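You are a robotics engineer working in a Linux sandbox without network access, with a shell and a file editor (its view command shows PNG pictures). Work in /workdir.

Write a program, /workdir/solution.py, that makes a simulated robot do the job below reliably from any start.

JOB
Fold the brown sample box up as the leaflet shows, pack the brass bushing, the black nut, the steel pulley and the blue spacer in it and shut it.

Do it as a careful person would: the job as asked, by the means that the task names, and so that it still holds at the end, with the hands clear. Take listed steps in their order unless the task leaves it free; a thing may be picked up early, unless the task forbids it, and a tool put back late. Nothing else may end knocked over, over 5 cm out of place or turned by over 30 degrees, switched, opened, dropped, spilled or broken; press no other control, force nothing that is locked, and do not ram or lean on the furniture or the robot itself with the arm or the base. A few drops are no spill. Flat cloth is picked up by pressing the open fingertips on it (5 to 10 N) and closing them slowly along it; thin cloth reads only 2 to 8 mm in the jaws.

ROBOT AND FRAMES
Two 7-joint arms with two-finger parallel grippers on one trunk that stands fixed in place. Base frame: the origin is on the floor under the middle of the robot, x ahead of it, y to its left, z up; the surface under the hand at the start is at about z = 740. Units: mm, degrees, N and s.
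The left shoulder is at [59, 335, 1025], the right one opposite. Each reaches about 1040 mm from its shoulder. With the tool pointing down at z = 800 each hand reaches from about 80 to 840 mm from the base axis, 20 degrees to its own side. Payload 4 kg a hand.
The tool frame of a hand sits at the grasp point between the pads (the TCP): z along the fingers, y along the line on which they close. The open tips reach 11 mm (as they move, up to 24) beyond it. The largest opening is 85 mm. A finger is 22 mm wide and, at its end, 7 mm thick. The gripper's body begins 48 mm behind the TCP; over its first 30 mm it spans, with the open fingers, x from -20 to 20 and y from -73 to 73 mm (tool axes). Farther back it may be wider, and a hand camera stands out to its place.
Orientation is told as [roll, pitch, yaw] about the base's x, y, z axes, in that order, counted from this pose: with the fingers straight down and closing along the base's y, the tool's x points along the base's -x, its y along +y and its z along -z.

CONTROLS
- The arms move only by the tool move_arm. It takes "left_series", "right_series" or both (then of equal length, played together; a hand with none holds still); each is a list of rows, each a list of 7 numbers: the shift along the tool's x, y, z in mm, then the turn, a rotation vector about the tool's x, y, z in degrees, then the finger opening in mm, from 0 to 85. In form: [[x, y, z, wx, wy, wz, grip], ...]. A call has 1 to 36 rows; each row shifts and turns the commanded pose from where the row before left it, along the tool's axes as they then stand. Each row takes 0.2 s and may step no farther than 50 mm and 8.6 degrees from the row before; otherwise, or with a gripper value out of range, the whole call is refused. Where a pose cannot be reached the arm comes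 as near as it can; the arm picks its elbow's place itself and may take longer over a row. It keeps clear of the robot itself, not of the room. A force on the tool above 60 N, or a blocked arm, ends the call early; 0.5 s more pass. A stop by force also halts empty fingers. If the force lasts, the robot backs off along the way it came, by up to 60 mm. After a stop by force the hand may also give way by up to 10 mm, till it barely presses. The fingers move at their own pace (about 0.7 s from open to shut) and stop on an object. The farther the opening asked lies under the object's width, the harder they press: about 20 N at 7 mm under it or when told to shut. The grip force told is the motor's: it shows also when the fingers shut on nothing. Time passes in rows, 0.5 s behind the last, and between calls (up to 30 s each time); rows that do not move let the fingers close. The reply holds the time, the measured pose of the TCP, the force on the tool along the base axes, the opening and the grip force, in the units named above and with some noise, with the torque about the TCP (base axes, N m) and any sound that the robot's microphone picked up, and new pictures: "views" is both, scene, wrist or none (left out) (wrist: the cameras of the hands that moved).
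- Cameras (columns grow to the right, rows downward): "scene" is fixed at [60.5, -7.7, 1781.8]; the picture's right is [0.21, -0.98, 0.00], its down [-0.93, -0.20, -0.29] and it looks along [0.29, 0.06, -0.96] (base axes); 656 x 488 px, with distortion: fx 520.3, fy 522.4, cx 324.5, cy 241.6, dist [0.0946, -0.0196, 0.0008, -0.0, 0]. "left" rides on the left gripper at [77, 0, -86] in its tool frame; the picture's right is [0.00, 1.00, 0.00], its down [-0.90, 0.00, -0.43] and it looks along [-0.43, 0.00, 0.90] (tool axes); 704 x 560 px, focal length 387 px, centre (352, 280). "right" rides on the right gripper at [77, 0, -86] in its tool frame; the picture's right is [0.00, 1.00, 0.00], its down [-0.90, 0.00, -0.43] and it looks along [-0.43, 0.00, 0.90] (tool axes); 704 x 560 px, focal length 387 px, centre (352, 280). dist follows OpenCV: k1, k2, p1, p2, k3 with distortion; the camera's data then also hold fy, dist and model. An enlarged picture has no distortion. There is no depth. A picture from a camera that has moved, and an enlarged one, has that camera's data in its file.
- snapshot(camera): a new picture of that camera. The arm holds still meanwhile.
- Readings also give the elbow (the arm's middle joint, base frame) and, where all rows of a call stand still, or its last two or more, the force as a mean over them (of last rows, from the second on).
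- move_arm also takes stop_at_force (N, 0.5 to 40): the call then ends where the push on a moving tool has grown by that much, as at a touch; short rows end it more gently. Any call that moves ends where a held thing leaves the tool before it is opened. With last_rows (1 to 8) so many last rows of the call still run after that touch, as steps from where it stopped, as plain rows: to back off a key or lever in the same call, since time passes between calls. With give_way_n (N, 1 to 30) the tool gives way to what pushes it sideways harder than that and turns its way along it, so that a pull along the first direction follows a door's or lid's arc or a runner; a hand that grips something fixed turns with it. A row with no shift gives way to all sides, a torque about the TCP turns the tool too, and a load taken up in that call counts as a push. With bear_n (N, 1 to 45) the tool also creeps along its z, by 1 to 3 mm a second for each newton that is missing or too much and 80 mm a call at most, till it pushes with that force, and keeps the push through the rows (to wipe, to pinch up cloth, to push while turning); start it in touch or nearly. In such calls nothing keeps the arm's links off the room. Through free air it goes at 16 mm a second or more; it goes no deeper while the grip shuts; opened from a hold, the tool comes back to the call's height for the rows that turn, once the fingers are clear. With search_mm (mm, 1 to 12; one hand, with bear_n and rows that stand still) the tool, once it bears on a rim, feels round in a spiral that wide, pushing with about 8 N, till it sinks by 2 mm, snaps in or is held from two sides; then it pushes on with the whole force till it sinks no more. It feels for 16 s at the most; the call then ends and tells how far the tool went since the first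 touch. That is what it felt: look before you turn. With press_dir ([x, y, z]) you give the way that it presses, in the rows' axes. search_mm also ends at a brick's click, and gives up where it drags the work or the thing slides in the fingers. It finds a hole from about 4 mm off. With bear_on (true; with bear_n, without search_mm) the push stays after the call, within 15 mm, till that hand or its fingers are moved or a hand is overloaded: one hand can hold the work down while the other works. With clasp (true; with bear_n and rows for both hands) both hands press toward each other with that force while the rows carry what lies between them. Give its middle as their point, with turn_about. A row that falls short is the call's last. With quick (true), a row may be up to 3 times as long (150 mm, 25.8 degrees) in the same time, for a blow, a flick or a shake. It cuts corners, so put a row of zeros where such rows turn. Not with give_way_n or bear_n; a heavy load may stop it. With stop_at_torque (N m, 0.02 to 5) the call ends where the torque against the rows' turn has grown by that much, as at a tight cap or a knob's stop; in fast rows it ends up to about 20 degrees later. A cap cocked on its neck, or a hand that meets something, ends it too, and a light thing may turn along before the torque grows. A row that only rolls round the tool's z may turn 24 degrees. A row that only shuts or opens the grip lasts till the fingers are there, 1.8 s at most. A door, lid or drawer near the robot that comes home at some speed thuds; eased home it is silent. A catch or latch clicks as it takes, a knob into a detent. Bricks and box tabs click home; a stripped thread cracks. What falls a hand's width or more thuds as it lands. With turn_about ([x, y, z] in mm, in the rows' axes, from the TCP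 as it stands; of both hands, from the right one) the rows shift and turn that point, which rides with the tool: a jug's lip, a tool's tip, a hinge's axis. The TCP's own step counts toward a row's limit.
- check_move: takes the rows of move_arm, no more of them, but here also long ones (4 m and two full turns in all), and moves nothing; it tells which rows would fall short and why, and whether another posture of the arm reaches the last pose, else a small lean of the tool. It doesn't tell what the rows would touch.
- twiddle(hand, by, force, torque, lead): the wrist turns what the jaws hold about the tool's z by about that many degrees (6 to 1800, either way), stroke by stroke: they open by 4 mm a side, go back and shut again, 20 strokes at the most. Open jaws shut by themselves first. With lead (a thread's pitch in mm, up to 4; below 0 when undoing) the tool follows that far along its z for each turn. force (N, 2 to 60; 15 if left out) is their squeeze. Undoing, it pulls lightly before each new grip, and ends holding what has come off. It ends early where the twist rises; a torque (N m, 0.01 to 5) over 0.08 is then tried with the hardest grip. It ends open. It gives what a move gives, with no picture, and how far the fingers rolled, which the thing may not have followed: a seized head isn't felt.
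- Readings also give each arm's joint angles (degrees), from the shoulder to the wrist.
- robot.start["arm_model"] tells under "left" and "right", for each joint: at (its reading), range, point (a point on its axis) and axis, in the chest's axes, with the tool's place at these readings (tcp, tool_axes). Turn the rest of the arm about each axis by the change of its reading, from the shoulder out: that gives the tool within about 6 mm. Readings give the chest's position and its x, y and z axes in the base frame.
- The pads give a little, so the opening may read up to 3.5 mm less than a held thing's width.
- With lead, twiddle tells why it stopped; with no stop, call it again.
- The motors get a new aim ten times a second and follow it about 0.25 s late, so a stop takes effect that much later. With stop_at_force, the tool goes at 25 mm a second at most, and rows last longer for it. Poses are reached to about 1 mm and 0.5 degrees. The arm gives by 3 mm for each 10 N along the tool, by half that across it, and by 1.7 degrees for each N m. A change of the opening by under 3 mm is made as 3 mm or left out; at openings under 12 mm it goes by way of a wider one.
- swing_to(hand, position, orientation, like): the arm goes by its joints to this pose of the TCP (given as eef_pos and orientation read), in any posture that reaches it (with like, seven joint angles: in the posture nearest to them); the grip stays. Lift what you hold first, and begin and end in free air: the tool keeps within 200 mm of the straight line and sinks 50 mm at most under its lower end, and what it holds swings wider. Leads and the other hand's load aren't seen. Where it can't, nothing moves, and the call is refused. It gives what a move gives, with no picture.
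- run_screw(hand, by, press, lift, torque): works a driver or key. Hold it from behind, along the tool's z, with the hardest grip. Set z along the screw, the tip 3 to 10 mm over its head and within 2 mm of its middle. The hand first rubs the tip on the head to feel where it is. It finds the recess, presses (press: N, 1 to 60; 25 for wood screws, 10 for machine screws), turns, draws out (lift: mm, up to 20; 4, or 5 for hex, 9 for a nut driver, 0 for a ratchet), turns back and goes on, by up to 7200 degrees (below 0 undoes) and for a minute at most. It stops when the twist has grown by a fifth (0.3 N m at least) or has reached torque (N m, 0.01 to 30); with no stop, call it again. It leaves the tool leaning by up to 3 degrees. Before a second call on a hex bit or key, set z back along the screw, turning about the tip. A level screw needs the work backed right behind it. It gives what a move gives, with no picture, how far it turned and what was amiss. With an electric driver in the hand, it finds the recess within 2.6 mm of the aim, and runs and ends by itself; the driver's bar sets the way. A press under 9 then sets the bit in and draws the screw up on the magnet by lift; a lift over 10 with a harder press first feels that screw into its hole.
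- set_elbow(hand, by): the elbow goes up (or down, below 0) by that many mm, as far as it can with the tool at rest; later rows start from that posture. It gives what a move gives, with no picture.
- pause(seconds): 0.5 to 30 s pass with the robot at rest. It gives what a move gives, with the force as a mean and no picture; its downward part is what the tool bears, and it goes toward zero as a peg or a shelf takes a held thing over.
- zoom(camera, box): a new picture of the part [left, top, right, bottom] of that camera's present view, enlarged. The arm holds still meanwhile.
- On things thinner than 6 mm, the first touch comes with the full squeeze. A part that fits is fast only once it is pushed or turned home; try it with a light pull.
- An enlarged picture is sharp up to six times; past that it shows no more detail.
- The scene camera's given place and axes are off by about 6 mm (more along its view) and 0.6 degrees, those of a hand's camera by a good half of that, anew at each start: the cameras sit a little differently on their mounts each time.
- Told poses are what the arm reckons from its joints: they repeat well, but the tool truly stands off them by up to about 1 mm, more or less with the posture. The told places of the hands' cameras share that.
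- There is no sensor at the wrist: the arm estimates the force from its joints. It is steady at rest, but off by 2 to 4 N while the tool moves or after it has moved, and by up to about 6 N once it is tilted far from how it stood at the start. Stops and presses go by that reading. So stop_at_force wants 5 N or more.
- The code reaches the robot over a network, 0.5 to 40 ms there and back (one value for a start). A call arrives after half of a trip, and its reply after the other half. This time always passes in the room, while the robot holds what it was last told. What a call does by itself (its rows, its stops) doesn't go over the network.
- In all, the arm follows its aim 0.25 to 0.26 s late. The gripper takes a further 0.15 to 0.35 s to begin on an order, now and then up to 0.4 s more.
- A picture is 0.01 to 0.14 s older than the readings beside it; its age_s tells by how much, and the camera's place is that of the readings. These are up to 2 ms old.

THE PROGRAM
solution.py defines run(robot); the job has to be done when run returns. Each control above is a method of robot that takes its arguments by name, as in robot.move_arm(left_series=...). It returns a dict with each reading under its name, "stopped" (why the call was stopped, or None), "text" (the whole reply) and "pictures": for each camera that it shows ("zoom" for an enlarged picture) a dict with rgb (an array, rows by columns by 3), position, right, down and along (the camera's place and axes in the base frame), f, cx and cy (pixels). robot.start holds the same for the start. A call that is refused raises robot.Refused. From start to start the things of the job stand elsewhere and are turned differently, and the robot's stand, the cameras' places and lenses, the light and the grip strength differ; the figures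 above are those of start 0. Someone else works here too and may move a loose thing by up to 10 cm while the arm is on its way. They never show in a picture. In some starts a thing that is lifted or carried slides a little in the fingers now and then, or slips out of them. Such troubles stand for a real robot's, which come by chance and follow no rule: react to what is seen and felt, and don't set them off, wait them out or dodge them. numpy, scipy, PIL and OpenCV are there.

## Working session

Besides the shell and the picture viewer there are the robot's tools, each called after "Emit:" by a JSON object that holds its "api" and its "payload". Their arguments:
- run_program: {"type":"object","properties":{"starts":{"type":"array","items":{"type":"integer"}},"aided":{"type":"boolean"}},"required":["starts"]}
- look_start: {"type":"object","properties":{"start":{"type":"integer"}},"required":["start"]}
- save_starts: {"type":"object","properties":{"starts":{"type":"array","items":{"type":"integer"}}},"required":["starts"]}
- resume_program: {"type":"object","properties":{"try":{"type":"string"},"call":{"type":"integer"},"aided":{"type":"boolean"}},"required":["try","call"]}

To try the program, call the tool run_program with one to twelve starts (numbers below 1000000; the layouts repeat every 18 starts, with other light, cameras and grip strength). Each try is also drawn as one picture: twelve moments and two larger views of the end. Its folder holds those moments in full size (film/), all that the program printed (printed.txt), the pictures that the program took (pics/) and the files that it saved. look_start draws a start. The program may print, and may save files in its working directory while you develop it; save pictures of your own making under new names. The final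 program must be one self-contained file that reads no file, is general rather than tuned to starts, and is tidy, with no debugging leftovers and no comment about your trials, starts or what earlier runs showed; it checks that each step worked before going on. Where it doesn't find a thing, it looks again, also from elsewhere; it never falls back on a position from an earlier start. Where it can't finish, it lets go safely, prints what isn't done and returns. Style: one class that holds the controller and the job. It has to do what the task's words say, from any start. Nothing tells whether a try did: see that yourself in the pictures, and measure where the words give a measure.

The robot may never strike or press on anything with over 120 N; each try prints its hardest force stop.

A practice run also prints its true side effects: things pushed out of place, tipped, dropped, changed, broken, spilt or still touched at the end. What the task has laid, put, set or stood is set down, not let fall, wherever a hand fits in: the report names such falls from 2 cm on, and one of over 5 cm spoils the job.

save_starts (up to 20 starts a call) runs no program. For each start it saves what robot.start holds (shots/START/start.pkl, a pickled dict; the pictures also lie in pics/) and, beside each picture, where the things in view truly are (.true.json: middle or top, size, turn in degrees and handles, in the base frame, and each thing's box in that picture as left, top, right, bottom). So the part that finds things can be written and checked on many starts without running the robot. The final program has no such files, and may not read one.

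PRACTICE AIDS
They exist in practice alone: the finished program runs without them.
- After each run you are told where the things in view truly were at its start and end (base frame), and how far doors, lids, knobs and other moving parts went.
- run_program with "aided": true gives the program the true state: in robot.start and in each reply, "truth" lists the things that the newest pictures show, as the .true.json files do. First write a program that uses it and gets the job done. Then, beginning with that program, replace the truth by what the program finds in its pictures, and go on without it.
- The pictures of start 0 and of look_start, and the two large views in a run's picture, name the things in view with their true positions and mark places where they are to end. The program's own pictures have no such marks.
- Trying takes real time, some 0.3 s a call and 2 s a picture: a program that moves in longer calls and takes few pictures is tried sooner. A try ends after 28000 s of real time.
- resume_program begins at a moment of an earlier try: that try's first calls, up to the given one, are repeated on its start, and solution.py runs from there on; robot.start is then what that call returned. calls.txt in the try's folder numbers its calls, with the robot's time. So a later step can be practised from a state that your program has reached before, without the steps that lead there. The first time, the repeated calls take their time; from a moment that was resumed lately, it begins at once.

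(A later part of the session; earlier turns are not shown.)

Emit:
{"api": "run_program", "payload": {"starts": [0], "aided": true}}

```text
start 0: the program ran to its end; ended at 10 s after 9 calls; force stops 0; side effects: none; picture: runs/002_start0/film.png
truly, at the start (base frame, mm): brown sample box middle [398.0, 67.0, 741.0], turned 153.0 degrees; brass bushing middle [356.0, 457.0, 750.0], turned 89.0 degrees; brown sample box inside top [397.0, 66.0, 743.0], turned 153.0 degrees; black nut middle [428.0, 307.0, 748.0], turned 138.0 degrees; steel pulley middle [579.0, -226.0, 749.0], turned 157.0 degrees; blue spacer middle [393.0, -310.0, 749.0], turned 96.0 degrees; brown sample box left back ear middle [445.0, -70.0, 741.0], turned to 0.0 degrees (shut 90.0, open 0.0); brown sample box inner wall middle [469.0, 205.0, 741.0], turned to 0.0 degrees (shut 90.0, open 0.0); brown sample box wall top middle [456.0, 181.0, 741.0], turned to -0.0 degrees (shut 90.0, open 0.0); brown sample box left lid wing middle [391.0, -153.0, 741.0], turned to 0.0 degrees (shut 90.0, open 0.0); brown sample box front wall middle [444.0, 157.0, 741.0], turned to -0.0 degrees (shut 90.0, open 0.0); leaflet middle [690.0, 98.0, 873.0], turned -92.0 degrees; brown sample box left side middle [491.0, 19.0, 741.0], turned to -0.0 degrees (shut 90.0, open 0.0); brown sample box back wall middle [351.0, -22.0, 741.0], turned to -0.0 degrees (shut 90.0, open 0.0); brown sample box left front ear middle [538.0, 110.0, 741.0], turned to -0.0 degrees (shut 90.0, open 0.0); brown sample box lid middle [308.0, -107.0, 741.0], turned to 0.0 degrees (shut 90.0, open 0.0)
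truly, at the end (base frame, mm): brown sample box middle [398.0, 67.0, 741.0], turned 153.0 degrees; brass bushing middle [356.0, 457.0, 750.0], turned 89.0 degrees; brown sample box inside top [397.0, 66.0, 743.0], turned 153.0 degrees; black nut middle [428.0, 307.0, 748.0], turned 138.0 degrees; steel pulley middle [579.0, -226.0, 749.0], turned 157.0 degrees; blue spacer middle [393.0, -310.0, 749.0], turned 96.0 degrees; green hose plug middle [402.0, -599.0, 748.0], turned 180.0 degrees; blue hose plug middle [358.0, -599.0, 748.0], turned 180.0 degrees; brown sample box right front ear middle [351.0, 207.0, 741.0], turned to -0.0 degrees (shut 90.0, open 0.0); black hose plug middle [314.0, -599.0, 748.0], turned 180.0 degrees; brown sample box inner wall middle [469.0, 205.0, 741.0], turned to 0.0 degrees (shut 90.0, open 0.0); brown sample box wall top middle [456.0, 181.0, 741.0], turned to -0.0 degrees (shut 90.0, open 0.0); red hose plug middle [270.0, -599.0, 748.0], turned 180.0 degrees; brown sample box front wall middle [444.0, 157.0, 741.0], turned to -0.0 degrees (shut 90.0, open 0.0); brown sample box left lid wing middle [391.0, -153.0, 741.0], turned to 0.0 degrees (shut 90.0, open 0.0); brown sample box lid flap middle [266.0, -188.0, 741.0], turned to 0.0 degrees (shut 90.0, open 0.0)
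truly, parts that move: brown sample box left back ear turns from 90 (shut) to 0 (open) degrees: 0 at the start, 0 to 0 on the way, 0 at the end; brown sample box inner wall turns from 90 (shut) to 0 (open) degrees: 0 at the start, 0 to 0 on the way, 0 at the end; brown sample box wall top turns from 90 (shut) to 0 (open) degrees: -0 at the start, -0 to -0 on the way, -0 at the end; brown sample box left lid wing turns from 90 (shut) to 0 (open) degrees: 0 at the start, 0 to 0 on the way, 0 at the end; brown sample box front wall turns from 90 (shut) to 0 (open) degrees: -0 at the start, -0 to -0 on the way, -0 at the end; brown sample box left side turns from 90 (shut) to 0 (open) degrees: -0 at the start, -0 to -0 on the way, -0 at the end; brown sample box back wall turns from 90 (shut) to 0 (open) degrees: -0 at the start, -0 to -0 on the way, -0 at the end; brown sample box left front ear turns from 90 (shut) to 0 (open) degrees: -0 at the start, -0 to -0 on the way, -0 at the end
356.0, 457.0, 750.0], 'size': [38.0, 38.0, 20.0], 'yaw': 89.0, 'tilt': 0, 'foot_top_z': [740.0, 760.0]}
{'name': 'brown sample box inside', 'top': [397.0, 66.0, 743.0], 'size': [136.0, 116.0], 'yaw': 153.0}
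{'name': 'black nut', 'centre': [428.0, 307.0, 748.0], 'size': [40.0, 40.0, 17.0], 'yaw': 138.0, 'tilt': 0, 'foot_top_z': [740.0, 757.0]}
{'name': 'steel pulley', 'centre': [579.0, -226.0, 749.0], 'size': [44.0, 44.0, 18.0], 'yaw': 157.0, 'tilt': 0, 'foot_top_z': [740.0, 758.0]}
{'name': 'blue spacer', 'centre': [393.0, -310.0, 749.0], 'size': [42.0, 42.0, 18.0], 'yaw': 96.0, 'tilt': 0, 'foot_top_z': [740.0, 758.0]}
{'name': 'green hose plug', 'centre': [402.0, -599.0, 748.0], 'size': [16.0, 16.0, 46.0], 'yaw': 180.0, 'tilt': 90, 'foot_top_z': [737.0, 758.0]}
{'name': 'blue hose plug', 'centre': [358.0, -599.0, 748.0], 'size': [16.0, 16.0, 46.0], 'yaw': 180.0, 'tilt': 90, 'foot_top_z': [737.0, 758.0]}
{'name': 'brown sample box right front ear', 'centre': [351.0, 207.0, 741.0], 'handles': [[365.0, 225.0, 741.0]], 'moves': 'turns', 'axis': [0.89, -0.46, 0.0], 'pivot': [337.0, 181.0, 741.0], 'now': -0.0, 'shut_open': [90.0, 0.0]}
{'name': 'black hose plug', 'centre': [314.0, -599.0, 748.0], 'size': [16.0, 16.0, 46.0], 'yaw': 180.0, 'tilt': 90, 'foot_top_z': [737.0, 758.0]}
{'name': 'brown sample box inner wall', 'centre': [469.0, 205.0, 741.0], 'handles': [[476.0, 219.0, 741.0]], 'moves': 'turns', 'axis': [0.89, -0.46, 0.0], 'pivot': [458.0, 184.0, 741.0], 'now': 0.0, 'shut_open': [90.0, 0.0]}
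{'name': 'brown sample box wall top', 'centre': [456.0, 181.0, 741.0], 'moves': 'turns', 'axis': [0.89, -0.46, 0.0], 'pivot': [455.0, 178.0, 741.0], 'now': -0.0, 'shut_open': [90.0, 0.0]}
{'name': 'red hose plug', 'centre': [270.0, -599.0, 748.0], 'size': [16.0, 16.0, 46.0], 'yaw': 180.0, 'tilt': 90, 'foot_top_z': [737.0, 758.0]}
{'name': 'brown sample box front wall', 'centre': [444.0, 157.0, 741.0], 'moves': 'turns', 'axis': [0.89, -0.46, 0.0], 'pivot': [433.0, 136.0, 741.0], 'now': -0.0, 'shut_open': [90.0, 0.0]}
{'name': 'brown sample box left lid wing', 'centre': [391.0, -153.0, 741.0], 'handles': [[398.0, -169.0, 741.0]], 'moves': 'turns', 'axis': [-0.46, -0.89, 0.0], 'pivot': [376.0, -142.0, 741.0], 'now': 0.0, 'shut_open': [90.0, 0.0]}
{'name': 'brown sample box lid flap', 'centre': [266.0, -188.0, 741.0], 'handles': [[260.0, -199.0, 741.0]], 'moves': 'turns', 'axis': [-0.89, 0.46, 0.0], 'pivot': [275.0, -170.0, 741.0], 'now': 0.0, 'shut_open': [90.0, 0.0]}
```

```bash
cd /workdir; ls -R runs/002_start0; head -c 2500 runs/002_start0/printed.txt; cat runs/002_start0/calls.txt
```

```text
runs/002_start0:
calls.txt
film
film.png
pics
printed.txt
solution.py

runs/002_start0/film:
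00_0s.png
01_0s.png
02_9s.png
03_9s.png
04_9s.png
05_9s.png
06_9s.png
07_9s.png
08_9s.png
09_9s.png
10_10s.png
11_10s.png

runs/002_start0/pics:
000_left.json
000_left.png
000_right.json
000_right.png
000_scene.json
000_scene.png
004_scene.json
004_scene.png
005_zoom.json
005_zoom.png
006_zoom.json
006_zoom.png
007_zoom.json
007_zoom.png
008_zoom.json
008_zoom.png
009_zoom.json
009_zoom.png
010_zoom.json
010_zoom.png
/workdir/runs/002_start0 ['.link', 'solution.py', 'printed.txt', 'pics'] True
['Refused', 'start']
{'name': 'brown sample box', 'centre': [398.0, 67.0, 741.0], 'size': [163.0, 153.0, 3.0], 'yaw': 153.0, 'tilt': 0, 'foot_top_z': [740.0, 743.0]}
{'name': 'brass bushing', 'centre': [356.0, 457.0, 750.0], 'size': [38.0, 38.0, 20.0], 'yaw': 89.0, 'tilt': 0, 'foot_top_z': [740.0, 760.0]}
{'name': 'brown sample box inside', 'top': [397.0, 66.0, 743.0], 'size': [136.0, 116.0], 'yaw': 153.0}
{'name': 'black nut', 'centre': [428.0, 307.0, 748.0], 'size': [40.0, 40.0, 17.0], 'yaw': 138.0, 'tilt': 0, 'foot_top_z': [740.0, 757.0]}
{'name': 'steel pulley', 'centre': [579.0, -226.0, 749.0], 'size': [44.0, 44.0, 18.0], 'yaw': 157.0, 'tilt': 0, 'foot_top_z': [740.0, 758.0]}
{'name': 'blue spacer', 'centre': [393.0, -310.0, 749.0], 'size': [42.0, 42.0, 18.0], 'yaw': 96.0, 'tilt': 0, 'foot_top_z': [740.0, 758.0]}
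{'name': 'brown sample box left back ear', 'centre': [445.0, -70.0, 741.0], 'handles': [[427.0, -84.0, 741.0]], 'moves': 'turns', 'axis': [-0.89, 0.46, 0.0], 'pivot': [458.0, -46.0, 741.0], 'now': 0.0, 'shut_open': [90.0, 0.0]}
{'name': 'brown sample box inner wall', 'centre': [469.0, 205.0, 741.0], 'handles': [[476.0, 219.0, 741.0]], 'moves': 'turns', 'axis': [0.89, -0.46, 0.0], 'pivot': [458.0, 184.0, 741.0], 'now': 0.0, 'shut_open': [90.0, 0.0]}
{'name': 'brown sample box wall top', 'centre': [456.0, 181.0, 741.0], 'moves': 'turns', 'axis': [0.89, -0.46, 0.0], 'pivot': [455.0, 178.0, 741.0], 'now': -0.0, 'shut_open': [90.0, 0.0]}
{'name': 'brown sample box left lid wing', 'centre': [391.0, -153.0, 741.0], 'handles': [[398.0, -169.0, 741.0]], 'moves': 'turns', 'axis': [-0.46, -0.89, 0.0], 'pivot': [376.0, -142.0, 741.0], 'now': 0.0, 'shut_open': [90.0, 0.0]}
{'name': 'brown sample box front wall', 'centre': [444.0, 157.0, 741.0], 'moves': 'turns', 'axis': [0.89, -0.46, 0.0], 'pivot': [433.0, 136.0, 741.0], 'now': -0.0, 'shut_open': [90.0, 0.0]}
{'name': 'leaflet', 'centre': [690.0, 98.0, 873.0], 'size': [420.0, 193.0, 265.0], 'yaw': -92.0, 'tilt': 0, 'foot_top_z': [740.0, 1005.0]}
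{'name': 'brown sample box left side', 'centre': [491.0, 19.0, 741.0], 'moves': 'turns', 'axis': [-0.46, -0.89, 0.0], 'pivot': [470.0, 30.0, 741.0], 'now': -0.0, 'shut_open': [90.0, 0.0]}
{'name': 'brown sample box back wall', 'centre': [351.0, -22.0, 741.0], 'moves': 'turns', 'axis': [-0.89, 0.46, 0.0], 'pivot': [362.0, -1.0, 741.0], 'now': -0.0, 'shut_open': [90.0, 0.0]}
{'name': 'brow1 4.3 s swing_to
2 9.3 s swing_to
3 9.4 s snapshot
4 9.4 s zoom
5 9.5 s zoom
6 9.5 s zoom
7 9.6 s zoom
8 9.6 s zoom
9 9.7 s zoom
```

```bash
cd /workdir; python3 -c "
import cv2, numpy as np
ims=[cv2.imread(f'runs/002_start0/pics/{i:03d}_zoom.png') for i in range(5,11)]
print([i.shape for i in ims])
s=[cv2.resize(i,(900,660)) for i in ims[1:5]]
cv2.imwrite('pics/a.png', np.vstack([np.hstack(s[:2]),np.hstack(s[2:])]))
"; cat runs/002_start0/pics/006_zoom.json
```

```text
[(489, 656, 3), (489, 656, 3), (489, 656, 3), (489, 656, 3), (489, 656, 3), (489, 656, 3)]
{"position": [60.5, -7.7, 1781.8], "right": [0.2128, -0.9771, 0.0], "down": [-0.9336, -0.2034, -0.295], "along": [0.2883, 0.0628, -0.9555], "f": 3136.8, "cx": 563.1, "cy": 1437.1, "age_s": 0.105}
```

View /workdir/pics/a.png

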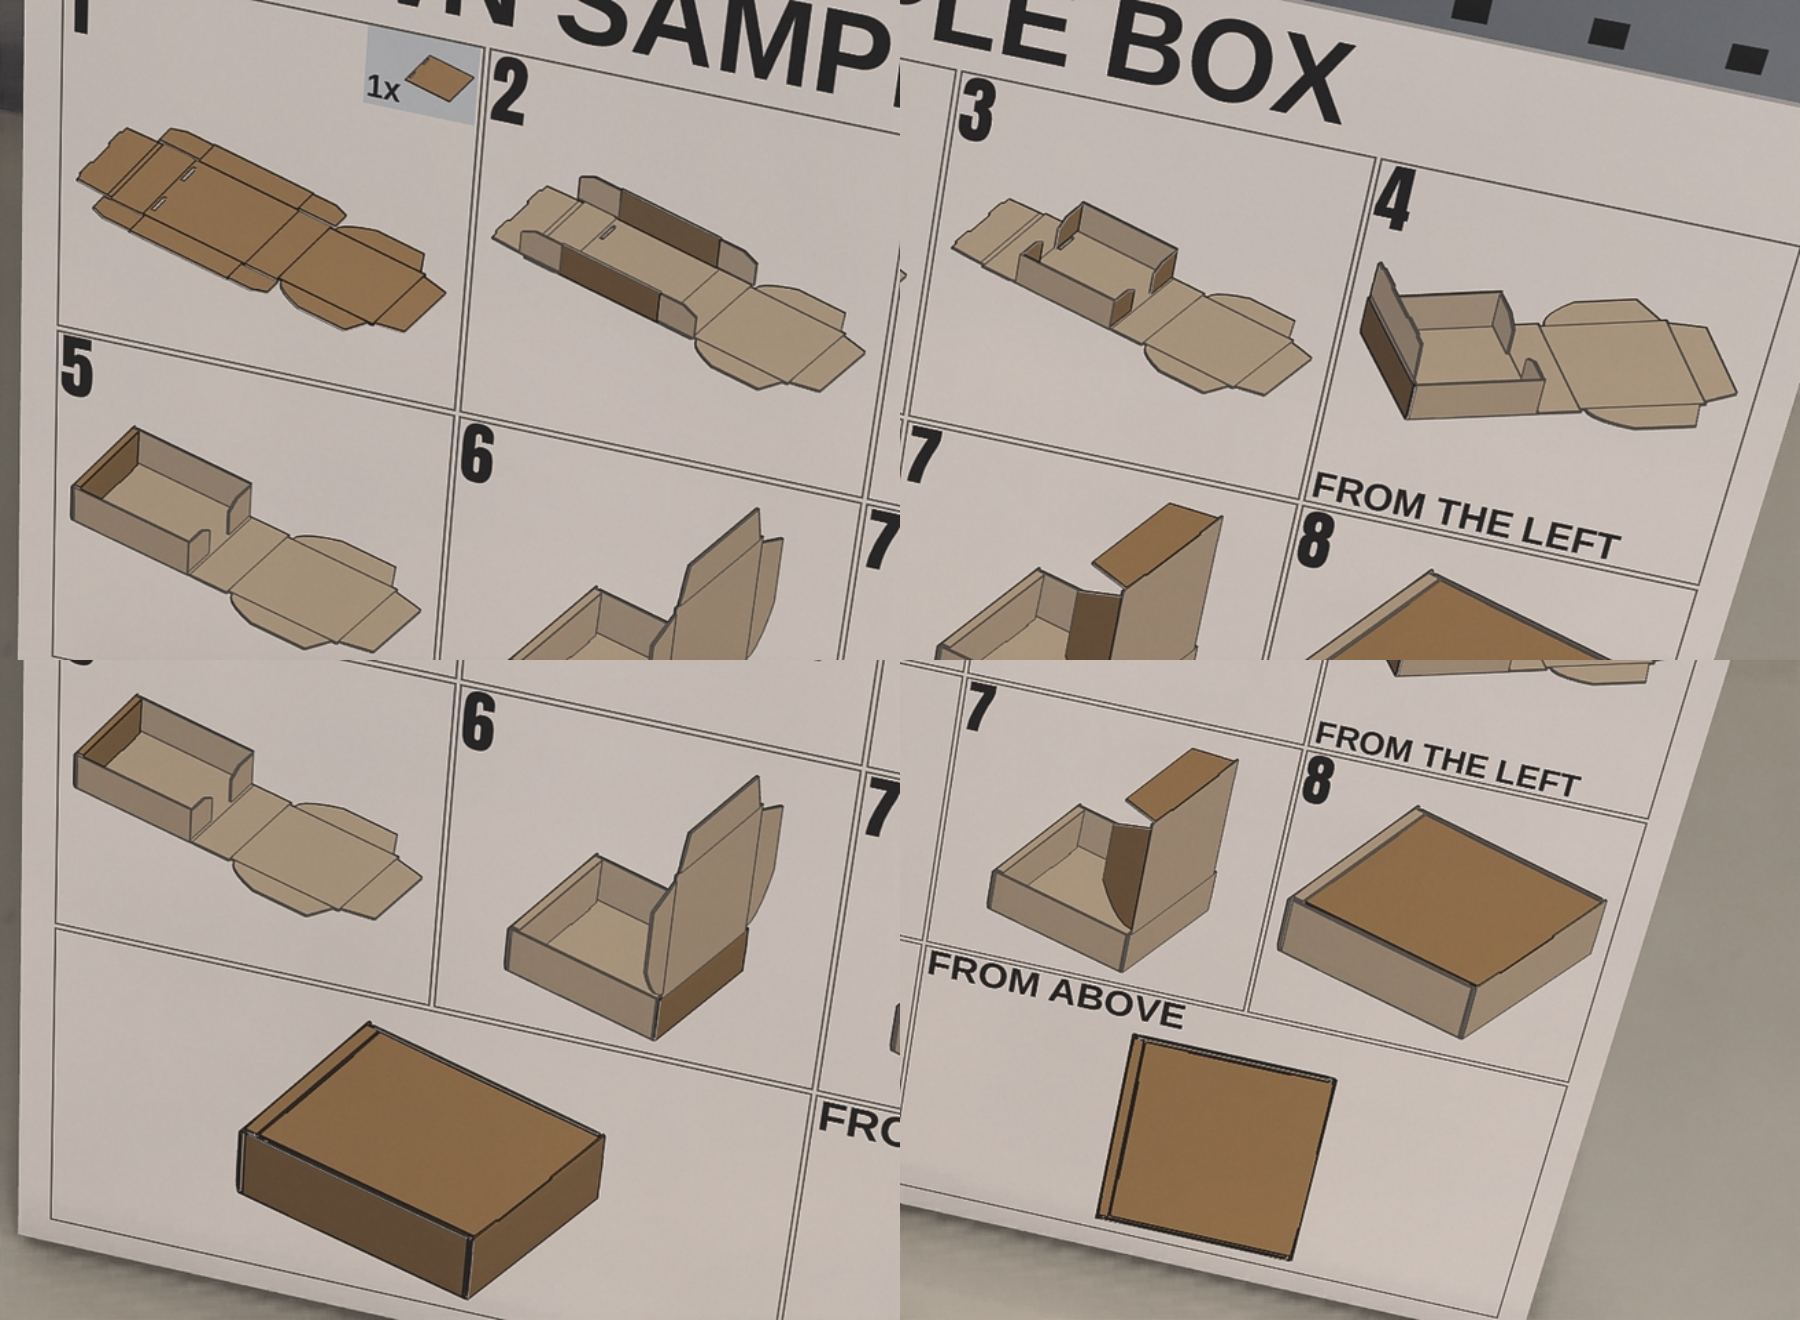

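View /workdir/runs/002_start0/pics/010_zoom.png

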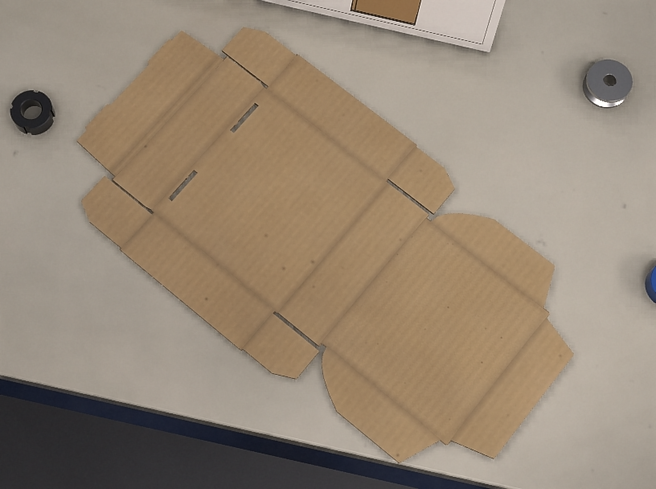

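```bash
mkdir -p /workdir/dev; cd /workdir; cat > dev/lib.py <<'EOF'
import numpy as np, time, pickle, cv2
from scipy.spatial.transform import Rotation as Rot, Slerp
np.set_printoptions(precision=1, suppress=True, linewidth=160)
R0=np.diag([-1.,1,-1])
def rpy2R(o): return Rot.from_euler('xyz',o,degrees=True).as_matrix()@R0
def R2rpy(R): return Rot.from_matrix(R@R0).as_euler('xyz',degrees=True)
def rot(axis,deg):
    a=np.array(axis,float); return Rot.from_rotvec(a/np.linalg.norm(a)*np.radians(deg)).as_matrix()
def unit(v): v=np.array(v,float); return v/np.linalg.norm(v)
X,Y,Z=np.eye(3)
def frame(z,x=None,y=None):
    z=unit(z)
    if x is not None:
        x=unit(np.array(x,float)-np.dot(x,z)*z); y=np.cross(z,x)
    else:
        y=unit(np.array(y,float)-np.dot(y,z)*z); x=np.cross(y,z)
    return np.column_stack([x,y,z])
class Dev:
    def __init__(s,robot):
        s.r=robot; s.last=robot.start; s.truth={}; s.cmd={}; s.grip={}
        s.note(robot.start)
        for h in('left','right'):
            s.cmd[h]=s.pose(h); s.grip[h]=float(np.clip(s.last[h+'_width'],0,85))
            if s.grip[h]<2: s.grip[h]=0.
    def note(s,r):
        s.last={**s.last,**r}
        for t in r.get('truth',[]) or []: s.truth[t['name'].replace('brown sample box','box').replace('box ','')]=dict(t,time=r.get('time'))
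        return r
    def pose(s,h): return np.array(s.last[h+'_eef_pos'],float), rpy2R(s.last[h+'_orientation'])
    def force(s,h): return np.array(s.last[h+'_contact_force'],float)
    def sync(s,h): s.cmd[h]=s.pose(h)
    def rows(s,h,way,step=40,turn=8):
        p,R=s.cmd[h]; g=s.grip[h]; out=[]
        for w in way:
            p1=p if w[0] is None else np.array(w[0],float); R1=R if len(w)<2 or w[1] is None else w[1]
            g1=g if len(w)<3 or w[2] is None else w[2]
            rv=Rot.from_matrix(R.T@R1).as_rotvec(degrees=True)
            n=max(1,int(np.ceil(max(np.linalg.norm(p1-p)/step,np.linalg.norm(rv)/turn)-1e-6)))
            d=(p1-p)/n
            for k in range(n):
                row=[*(R.T@d),*(rv/n),float(g1)]
                p=p+d; R=R@Rot.from_rotvec(rv/n,degrees=True).as_matrix()
                out.append((row,p,R))
            g=g1
        return out
    def go(s,left=None,right=None,step=40,turn=8,say=None,**kw):
        ser={h:s.rows(h,w,step,turn) for h,w in(('left',left),('right',right)) if w is not None}
        n=max(len(v) for v in ser.values())
        for h,v in ser.items():
            while len(v)<n: v.append(([0,0,0,0,0,0,v[-1][0][6]],v[-1][1],v[-1][2]))
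        for i in range(0,n,36):
            r=s.note(s.r.move_arm(**{h+'_series':[[float(x) for x in q[0]] for q in v[i:i+36]] for h,v in ser.items()},**kw))
            for h,v in ser.items():
                q=v[i:i+36][-1]; s.cmd[h]=(q[1],q[2]); s.grip[h]=q[0][6]
            if r['stopped']: break
        extra=[l for l in r['text'].split('\n') if not any(l.startswith(k) for k in('time','left_','right_','chest'))]
        for h in ser:
            e=s.pose(h)[0]-s.cmd[h][0]
            if say is not None or r['stopped'] or np.linalg.norm(e)>4:
                print(f"[{r['time']:.1f}] {say} {h} p={s.pose(h)[0]} err={e} F={s.force(h)} w={s.last[h+'_width']}",r['stopped'] or '',*extra)
            if r['stopped'] or 'bear_n' in kw: s.sync(h)
        return r
    def m(s,h,*way,**kw): return s.go(**{h:list(way)},**kw)
    def swing(s,h,p,R,like=None):
        kw={} if like is None else dict(like=like)
        r=s.note(s.r.swing_to(hand=h,position=[float(x) for x in p],orientation=[float(x) for x in R2rpy(R)],**kw)); s.sync(h); return r
    def snap(s,cam='scene'): return s.note(s.r.snapshot(camera=cam))
    def zoom(s,cam,box): return s.note(s.r.zoom(camera=cam,box=[float(x) for x in box]))
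    def angles(s):
        t=s.last.get('time')
        print('   angles',{k:v['now'] for k,v in s.truth.items() if 'now' in v and v['time']==t}, 'box',[s.truth['box'].get(k) for k in('centre','yaw','tilt')] if 'box' in s.truth and s.truth['box']['time']==t else None)
    def boxframe(s):
        b=s.truth['box']; return np.array([*b['centre'][:2],740.]), rot(Z,b['yaw'])
def project(pic,P):
    d=np.atleast_2d(P)-np.array(pic['position']); z=d@np.array(pic['along']); x=d@np.array(pic['right'])/z; y=d@np.array(pic['down'])/z
    if pic.get('dist') is not None:
        k1,k2,p1,p2,k3=pic['dist']; r2=x*x+y*y; k=1+k1*r2+k2*r2*r2+k3*r2**3
        x,y=x*k+2*p1*x*y+p2*(r2+2*x*x), y*k+p1*(r2+2*y*y)+2*p2*x*y
    return np.stack([pic['cx']+pic['f']*x,pic['cy']+pic.get('fy',pic['f'])*y],-1)
def ortho(pic,o,ax,ay,xr,yr,res):
    xs=np.arange(xr[0],xr[1],res); ys=np.arange(yr[0],yr[1],res)
    P=np.array(o)+xs[None,:,None]*np.array(ax)+ys[:,None,None]*np.array(ay)
    uv=project(pic,P.reshape(-1,3)).reshape(len(ys),len(xs),2).astype(np.float32)
    return cv2.remap(pic['rgb'],uv[...,0],uv[...,1],cv2.INTER_LINEAR)
def loadpic(path):
    import json
    d=json.load(open(path.replace('.png','.json'))); d['rgb']=cv2.imread(path)[...,::-1].copy(); return d
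EOF
cat > solution.py <<'EOF'
import sys; sys.path.insert(0,'/workdir/dev')
from lib import *
def run(robot):
    d=Dev(robot)
    o,B=d.boxframe()
    t=time.time()
    d.m('left',([400,420,1100],),say='away')
    print(time.time()-t)
    # camera straight down over the blank
    def campose(c,yaw):
        R=rot(Z,yaw)@rot(Y,25.5)@R0
        return c-R@np.array([77,0,-86]),R
    for yy,hh in ((60,330),(-60,200),(60,200),(180,200)):
        c=o+B@np.array([0,yy,hh])
        p,R=campose(c,-27)
        d.m('right',(p,R),say='look',views='wrist')
        print(time.time()-t)
        for k,v in d.truth.items():
            if 'pivot' in v and v['time']==d.last['time']: print(k, B.T@(v['centre']-o), B.T@(v['pivot']-o), B.T@v['axis'], [B.T@(h-o) for h in v.get('handles',[])])
    print(d.last['text'])
    d.m('right',(None,None,0),say='shut',views='both')
    print(d.last['text'])
EOF
```

```text
(no output)
```

Emit:
{"api": "run_program", "payload": {"starts": [0], "aided": true}}

```text
start 0: the program ran to its end; ended at 11 s after 6 calls; force stops 0; side effects: none; picture: runs/003_start0/film.png
truly, at the start (base frame, mm): brown sample box middle [398.0, 67.0, 741.0], turned 153.0 degrees; brass bushing middle [356.0, 457.0, 750.0], turned 89.0 degrees; brown sample box inside top [397.0, 66.0, 743.0], turned 153.0 degrees; black nut middle [428.0, 307.0, 748.0], turned 138.0 degrees; steel pulley middle [579.0, -226.0, 749.0], turned 157.0 degrees; blue spacer middle [393.0, -310.0, 749.0], turned 96.0 degrees; brown sample box left back ear middle [445.0, -70.0, 741.0], turned to 0.0 degrees (shut 90.0, open 0.0); brown sample box inner wall middle [469.0, 205.0, 741.0], turned to 0.0 degrees (shut 90.0, open 0.0); brown sample box wall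 top middle [456.0, 181.0, 741.0], turned to -0.0 degrees (shut 90.0, open 0.0); brown sample box left lid wing middle [391.0, -153.0, 741.0], turned to 0.0 degrees (shut 90.0, open 0.0); brown sample box front wall middle [444.0, 157.0, 741.0], turned to -0.0 degrees (shut 90.0, open 0.0); leaflet middle [690.0, 98.0, 873.0], turned -92.0 degrees; brown sample box left side middle [491.0, 19.0, 741.0], turned to -0.0 degrees (shut 90.0, open 0.0); brown sample box back wall middle [351.0, -22.0, 741.0], turned to -0.0 degrees (shut 90.0, open 0.0); brown sample box left front ear middle [538.0, 110.0, 741.0], turned to -0.0 degrees (shut 90.0, open 0.0); brown sample box lid middle [308.0, -107.0, 741.0], turned to 0.0 degrees (shut 90.0, open 0.0)
truly, at the end (base frame, mm): brown sample box middle [398.0, 67.0, 741.0], turned 153.0 degrees; brass bushing middle [356.0, 457.0, 750.0], turned 89.0 degrees; brown sample box inside top [397.0, 66.0, 743.0], turned 153.0 degrees; black nut middle [428.0, 307.0, 748.0], turned 138.0 degrees; blue spacer middle [393.0, -310.0, 749.0], turned 96.0 degrees; brown sample box lid middle [308.0, -107.0, 741.0], turned to 0.0 degrees (shut 90.0, open 0.0); brown sample box left lid wing middle [391.0, -153.0, 741.0], turned to 0.0 degrees (shut 90.0, open 0.0); brown sample box back wall middle [351.0, -22.0, 741.0], turned to -0.0 degrees (shut 90.0, open 0.0); brown sample box left back ear middle [445.0, -70.0, 741.0], turned to 0.0 degrees (shut 90.0, open 0.0); brown sample box lid flap middle [266.0, -188.0, 741.0], turned to 0.0 degrees (shut 90.0, open 0.0); brown sample box right lid wing middle [221.0, -66.0, 741.0], turned to 0.0 degrees (shut 90.0, open 0.0); brown sample box right back ear middle [258.0, 27.0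, 741.0], turned to 0.0 degrees (shut 90.0, open 0.0); brown sample box left side middle [491.0, 19.0, 741.0], turned to -0.0 degrees (shut 90.0, open 0.0); brown sample box right side middle [304.0, 116.0, 741.0], turned to -0.0 degrees (shut 90.0, open 0.0); brown sample box front wall middle [444.0, 157.0, 741.0], turned to -0.0 degrees (shut 90.0, open 0.0); brown sample box left front ear middle [538.0, 110.0, 741.0], turned to -0.0 degrees (shut 90.0, open 0.0)
truly, parts that move: brown sample box left back ear turns from 90 (shut) to 0 (open) degrees: 0 at the start, 0 to 0 on the way, 0 at the end; brown sample box inner wall turns from 90 (shut) to 0 (open) degrees: 0 at the start, 0 to 0 on the way, 0 at the end; brown sample box wall top turns from 90 (shut) to 0 (open) degrees: -0 at the start, -0 to -0 on the way, -0 at the end; brown sample box left lid wing turns from 90 (shut) to 0 (open) degrees: 0 at the start, 0 to 0 on the way, 0 at the end; brown sample box front wall turns from 90 (shut) to 0 (open) degrees: -0 at the start, -0 to -0 on the way, -0 at the end; brown sample box left side turns from 90 (shut) to 0 (open) degrees: -0 at the start, -0 to -0 on the way, -0 at the end; brown sample box back wall turns from 90 (shut) to 0 (open) degrees: -0 at the start, -0 to -0 on the way, -0 at the end; brown sample box left front ear turns from 90 (shut) to 0 (open) degrees: -0 at the start, -0 to -0 on the way, -0 at the end
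0.] [array([-94.4, 121.4,   1. ])]
left lid wing [-93.6 199.2   1. ] [-75.3 196.2   1. ] [0. 1. 0.] [array([-107.1,  210.3,    1. ])]
front wall [  -0.1 -101.1    1. ] [  0.1 -77.4   1. ] [-1.  0.  0.] []
left side [-104.7    0.5    1. ] [-81.    0.3   1. ] [0. 1. 0.] []
back wall [  1.5 100.6   1. ] [ 1.2 76.9  1. ] [ 1. -0.  0.] []
lid [  1.2 195.9   1. ] [  1.7 124.3   1. ] [ 1. -0.  0.] []
lid flap [  1.8 287.1   1. ] [  2. 267.   1.] [ 1. -0.  0.] [array([  2.2, 299.7,   1. ])]
right back ear [106.6  99.2   1. ] [106.8  72.4   1. ] [ 1. -0.  0.] [array([102.8, 119.7,   1. ])]
right lid wing [ 97.3 198.9   1. ] [ 78.6 196.    1. ] [-0. -1.  0.] [array([111.1, 209.3,   1. ])]
right side [106.  -1.   1.] [82.3 -0.7  1. ] [-0. -1.  0.] []
time: 8.9
left_eef_pos: [400.2, 420.3, 1101.1]
left_orientation: [0.0, 0.0, 0.0]
left_contact_force: [0.4, 0.6, -0.6]
left_ft_torque: [-0.15, 0.01, 0.22]
left_width: 85.1
left_gripper_force: 0.1
left_joint angles: [-72.4, 18.1, -76.7, 89.2, 17.7, 86.7, 175.3]
left_elbow: [88.0, 451.8, 1427.0]
right_eef_pos: [344.9, -108.3, 828.9]
right_orientation: [0.1, 25.3, -27.2]
right_contact_force: [-1.6, -0.3, 0.4]
right_ft_torque: [0.0, -0.11, -0.36]
right_width: 85.1
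right_gripper_force: 0.1
right_joint angles: [4.6, 39.5, -25.2, 107.2, -5.8, 51.6, 130.3]
right_elbow: [325.1, -315.1, 1351.1]
right joints allow a turn about the tool's z of: [360.0, -120.0]
chest position: [-0.0, 0.0, 1024.8]
chest axes: [[1.0, 0.0, 0.0001], [0.0, 1.0, 0.0], [-0.0001, 0.0, 1.0]]
[10.8] shut right p=[ 345.4 -108.   828.8] err=[ 0.2  0.1 -0.4] F=[-3.  -1.   0.1] w=0.0  right joints allow a turn about the tool's z of: [360.0, -120.0]
time: 10.8
left_eef_pos: [400.2, 420.3, 1101.1]
left_orientation: [0.1, 0.0, 0.0]
left_contact_force: [1.0, 0.3, -0.6]
left_mean force: [0.88, 0.35, -0.6]
left_ft_torque: [-0.11, 0.07, 0.22]
left_width: 85.1
left_gripper_force: 0.0
left_joint angles: [-72.4, 18.1, -76.7, 89.2, 17.7, 86.7, 175.3]
left_elbow: [88.0, 451.8, 1427.0]
right_eef_pos: [345.4, -108.0, 828.8]
right_orientation: [-0.3, 25.5, -27.3]
right_contact_force: [-3.0, -1.0, 0.1]
right_mean force: [-2.42, -0.69, -0.01]
right_ft_torque: [0.1, -0.2, -0.45]
right_width: 0.0
right_gripper_force: 16.3
right_joint angles: [4.8, 39.7, -25.1, 106.7, -5.7, 52.1, 130.2]
right_elbow: [326.1, -314.1, 1350.1]
right joints allow a turn about the tool's z of: [360.0, -120.0]
chest position: [0.1, 0.0, 1024.8]
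chest axes: [[1.0, 0.0, 0.0], [0.0, 1.0, 0.0], [0.0, 0.0, 1.0]]
```

```bash
cd /workdir; head -c 2600 runs/003_start0/printed.txt; ls runs/003_start0/pics; python3 -c "
import sys; sys.path.insert(0,'dev')
from lib import *
import glob
fs=sorted(glob.glob('runs/003_start0/pics/*right.png'))
B=rot(Z,152.7)
pic=loadpic(fs[1])
im=ortho(pic,[397.7,67,743],B[:,1],B[:,0],(-200,330),(-150,150),0.3)[...,::-1].copy()
for v in range(-200,330,20):
    x=int((v+200)/0.3); cv2.line(im,(x,0),(x,10),(0,0,255),1); cv2.putText(im,str(v),(x-10,25),0,0.4,(0,0,255))
for v in range(-140,150,20):
    x=int((v+150)/0.3); cv2.line(im,(0,x),(10,x),(0,0,255),1); cv2.putText(im,str(v),(12,x+4),0,0.4,(0,0,255))
cv2.imwrite('pics/a.png',im)
"
```

```text
[2.0] away left p=[ 399.9  420.7 1101.3] err=[-0.1  0.7  1.3] F=[0.2 0.7 0.1] w=85.1  left joints allow a turn about the tool's z of: [40.0, -360.0]
2.424544095993042
[3.5] look right p=[399.9  -0.5 959.9] err=[0.2 0.7 0.7] F=[-2.4 -1.2  0.2] w=85.1  right joints allow a turn about the tool's z of: [330.0, -110.0]
5.482428312301636
left back ear [-104.1  100.7    1. ] [-104.8   73.4    1. ] [ 1. -0.  0.] [array([-94.4, 121.4,   1. ])]
left lid wing [-93.6 199.2   1. ] [-75.3 196.2   1. ] [0. 1. 0.] [array([-107.1,  210.3,    1. ])]
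front wall [  -0.1 -101.1    1. ] [  0.1 -77.4   1. ] [-1.  0.  0.] []
left side [-104.7    0.5    1. ] [-81.    0.3   1. ] [0. 1. 0.] []
back wall [  1.5 100.6   1. ] [ 1.2 76.9  1. ] [ 1. -0.  0.] []
left front ear [-105.2 -101.9    1. ] [-106.3  -73.3    1. ] [-1.  0.  0.] [array([ -95.7, -125.1,    1. ])]
lid [  1.2 195.9   1. ] [  1.7 124.3   1. ] [ 1. -0.  0.] []
right back ear [106.6  99.2   1. ] [106.8  72.4   1. ] [ 1. -0.  0.] [array([102.8, 119.7,   1. ])]
right lid wing [ 97.3 198.9   1. ] [ 78.6 196.    1. ] [-0. -1.  0.] [array([111.1, 209.3,   1. ])]
right side [106.  -1.   1.] [82.3 -0.7  1. ] [-0. -1.  0.] []
[5.8] look right p=[454.8 105.4 829.5] err=[ 0.6 -0.3  0.3] F=[-0.9 -0.8 -0.4] w=85.1  right joints allow a turn about the tool's z of: [320.0, -90.0]
9.03521203994751
left back ear [-104.1  100.7    1. ] [-104.8   73.4    1. ] [ 1. -0.  0.] [array([-94.4, 121.4,   1. ])]
inner wall [  -0.6 -155.2    1. ] [  -0.3 -131.5    1. ] [-1.  0.  0.] [array([  -0.5, -170.8,    1. ])]
wall top [   0.1 -127.9    1. ] [  -0.4 -124.8    1. ] [-1.  0.  0.] []
front wall [  -0.1 -101.1    1. ] [  0.1 -77.4   1. ] [-1.  0.  0.] []
left side [-104.7    0.5    1. ] [-81.    0.3   1. ] [0. 1. 0.] []
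back wall [  1.5 100.6   1. ] [ 1.2 76.9  1. ] [ 1. -0.  0.] []
left front ear [-105.2 -101.9    1. ] [-106.3  -73.3    1. ] [-1.  0.  0.] [array([ -95.7, -125.1,    1. ])]
right side [106.  -1.   1.] [82.3 -0.7  1. ] [-0. -1.  0.] []
right front ear [ 105.4 -103.4    1. ] [106.1 -73.9   1. ] [-1.  0.  0.] [array([ 101.1, -125.8,    1. ])]
[7.7] look right p=[399.7  -0.6 829. ] err=[ 0.   0.6 -0.2] F=[-1.7 -0.6  0. ] w=85.1  right joints allow a turn about the tool's z of: [340.0, -110.0]
11.802809238433838
left back ear [-104.1  100.7    1. ] [-104.8   73.4    1. ] [ 1. -0.  0.] [array([-94.4, 121.4,   1. ])]
left lid wing [-93.6 199.2   1. ] [-75.3 196.2   1. ] [0. 1. 0.] [array([-107.1,  210.3,    1. ])]
front wall [  -0.1 -101.1    1. ] [  0.1 -77.4   1. ] [-1.  0.  0.] []
left side [-104.7    0.5    1. ] [-81.    0.3   1. ]000_left.json
000_left.png
000_right.json
000_right.png
000_scene.json
000_scene.png
002_right.json
002_right.png
003_right.json
003_right.png
005_right.json
005_right.png
006_right.json
006_right.png
007_right.json
007_right.png
007_scene.json
007_scene.png
```

View /workdir/pics/a.png

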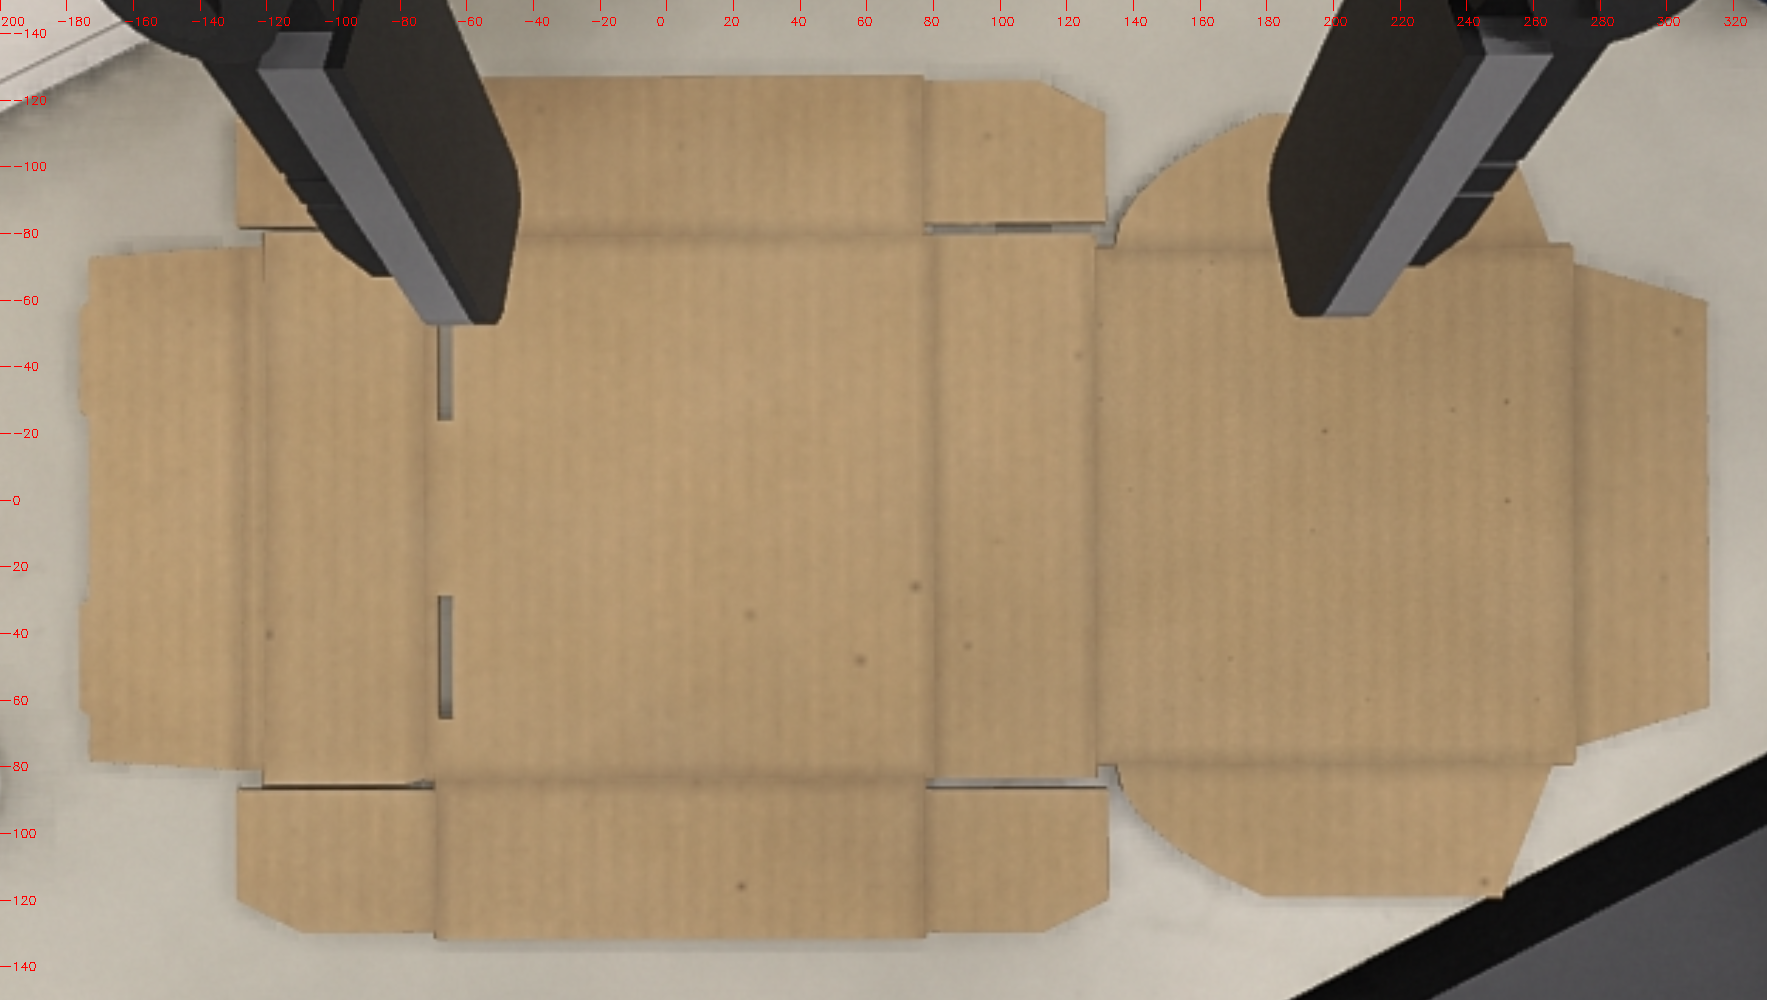

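```bash
cd /workdir; cat > solution.py <<'EOF'
import sys; sys.path.insert(0,'/workdir/dev')
from lib import *
def run(robot):
    d=Dev(robot)
    o,B=d.boxframe()
    P=lambda x,y,z:o+B@np.array([x,y,z],float)
    D=lambda x,y,z:B@np.array([x,y,z],float)
    T=np.array([0,0,24.2])
    def tip(p,R): return (p-R@T,R)
    RL=frame(D(0.3,np.sin(np.radians(40)),0)*[1,1,1]-D(0.3,0,0)+D(0,0,-np.cos(np.radians(40))),x=D(0,-1,0))
    RR=frame(-Z,x=D(1,0,0))
    d.go(left=[(*tip(P(-15,-10,120),RL),0)],right=[(*tip(P(140+11,20,120),RR),0)],say='pre')
    d.go(left=[tip(P(-15,-10,20),RL)],right=[tip(P(140+11,20,12),RR)],say='pre',views='both')
    d.angles()
    d.m('left',tip(P(-15,-10,0),RL),stop_at_force=6,step=3,say='touch')
    print('tip',B.T@(d.pose('left')[0]+RL@T-o))
    d.m('left',(),(),() ,bear_n=15,bear_on=True,say='bear') if 0 else d.m('left',(None,),(None,),(None,),(None,),bear_n=15,bear_on=True,press_dir=list(RL.T@-Z),say='bear')
    print('tip',B.T@(d.pose('left')[0]+RL@T-o))
    d.m('right',tip(P(151,20,-6),RR),stop_at_force=5,step=2,say='touch')
    z0=(B.T@(d.pose('right')[0]+RR@T-o))[2]; print('z0',z0)
    for z in (0,0.5,1,1.5):
        d.m('right',tip(P(151,20,z0+z),RR),(None,),(None,),say=f'z{z}')
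    d.m('right',tip(P(136,20,z0+1),RR),stop_at_force=5,step=2,say='edge')
    q=B.T@(d.pose('right')[0]+RR@T-o); print(q)
    for z in (3,6,10,14):
        d.m('right',tip(P(q[0]-47.6+np.sqrt(47.6**2-z*z)-0.5,20,z0+1+z),RR),step=2,say=f'lift{z}')
        d.angles()
    d.snap('right'); d.angles()
    d.snap('scene'); d.angles()
EOF
```

```text
(no output)
```

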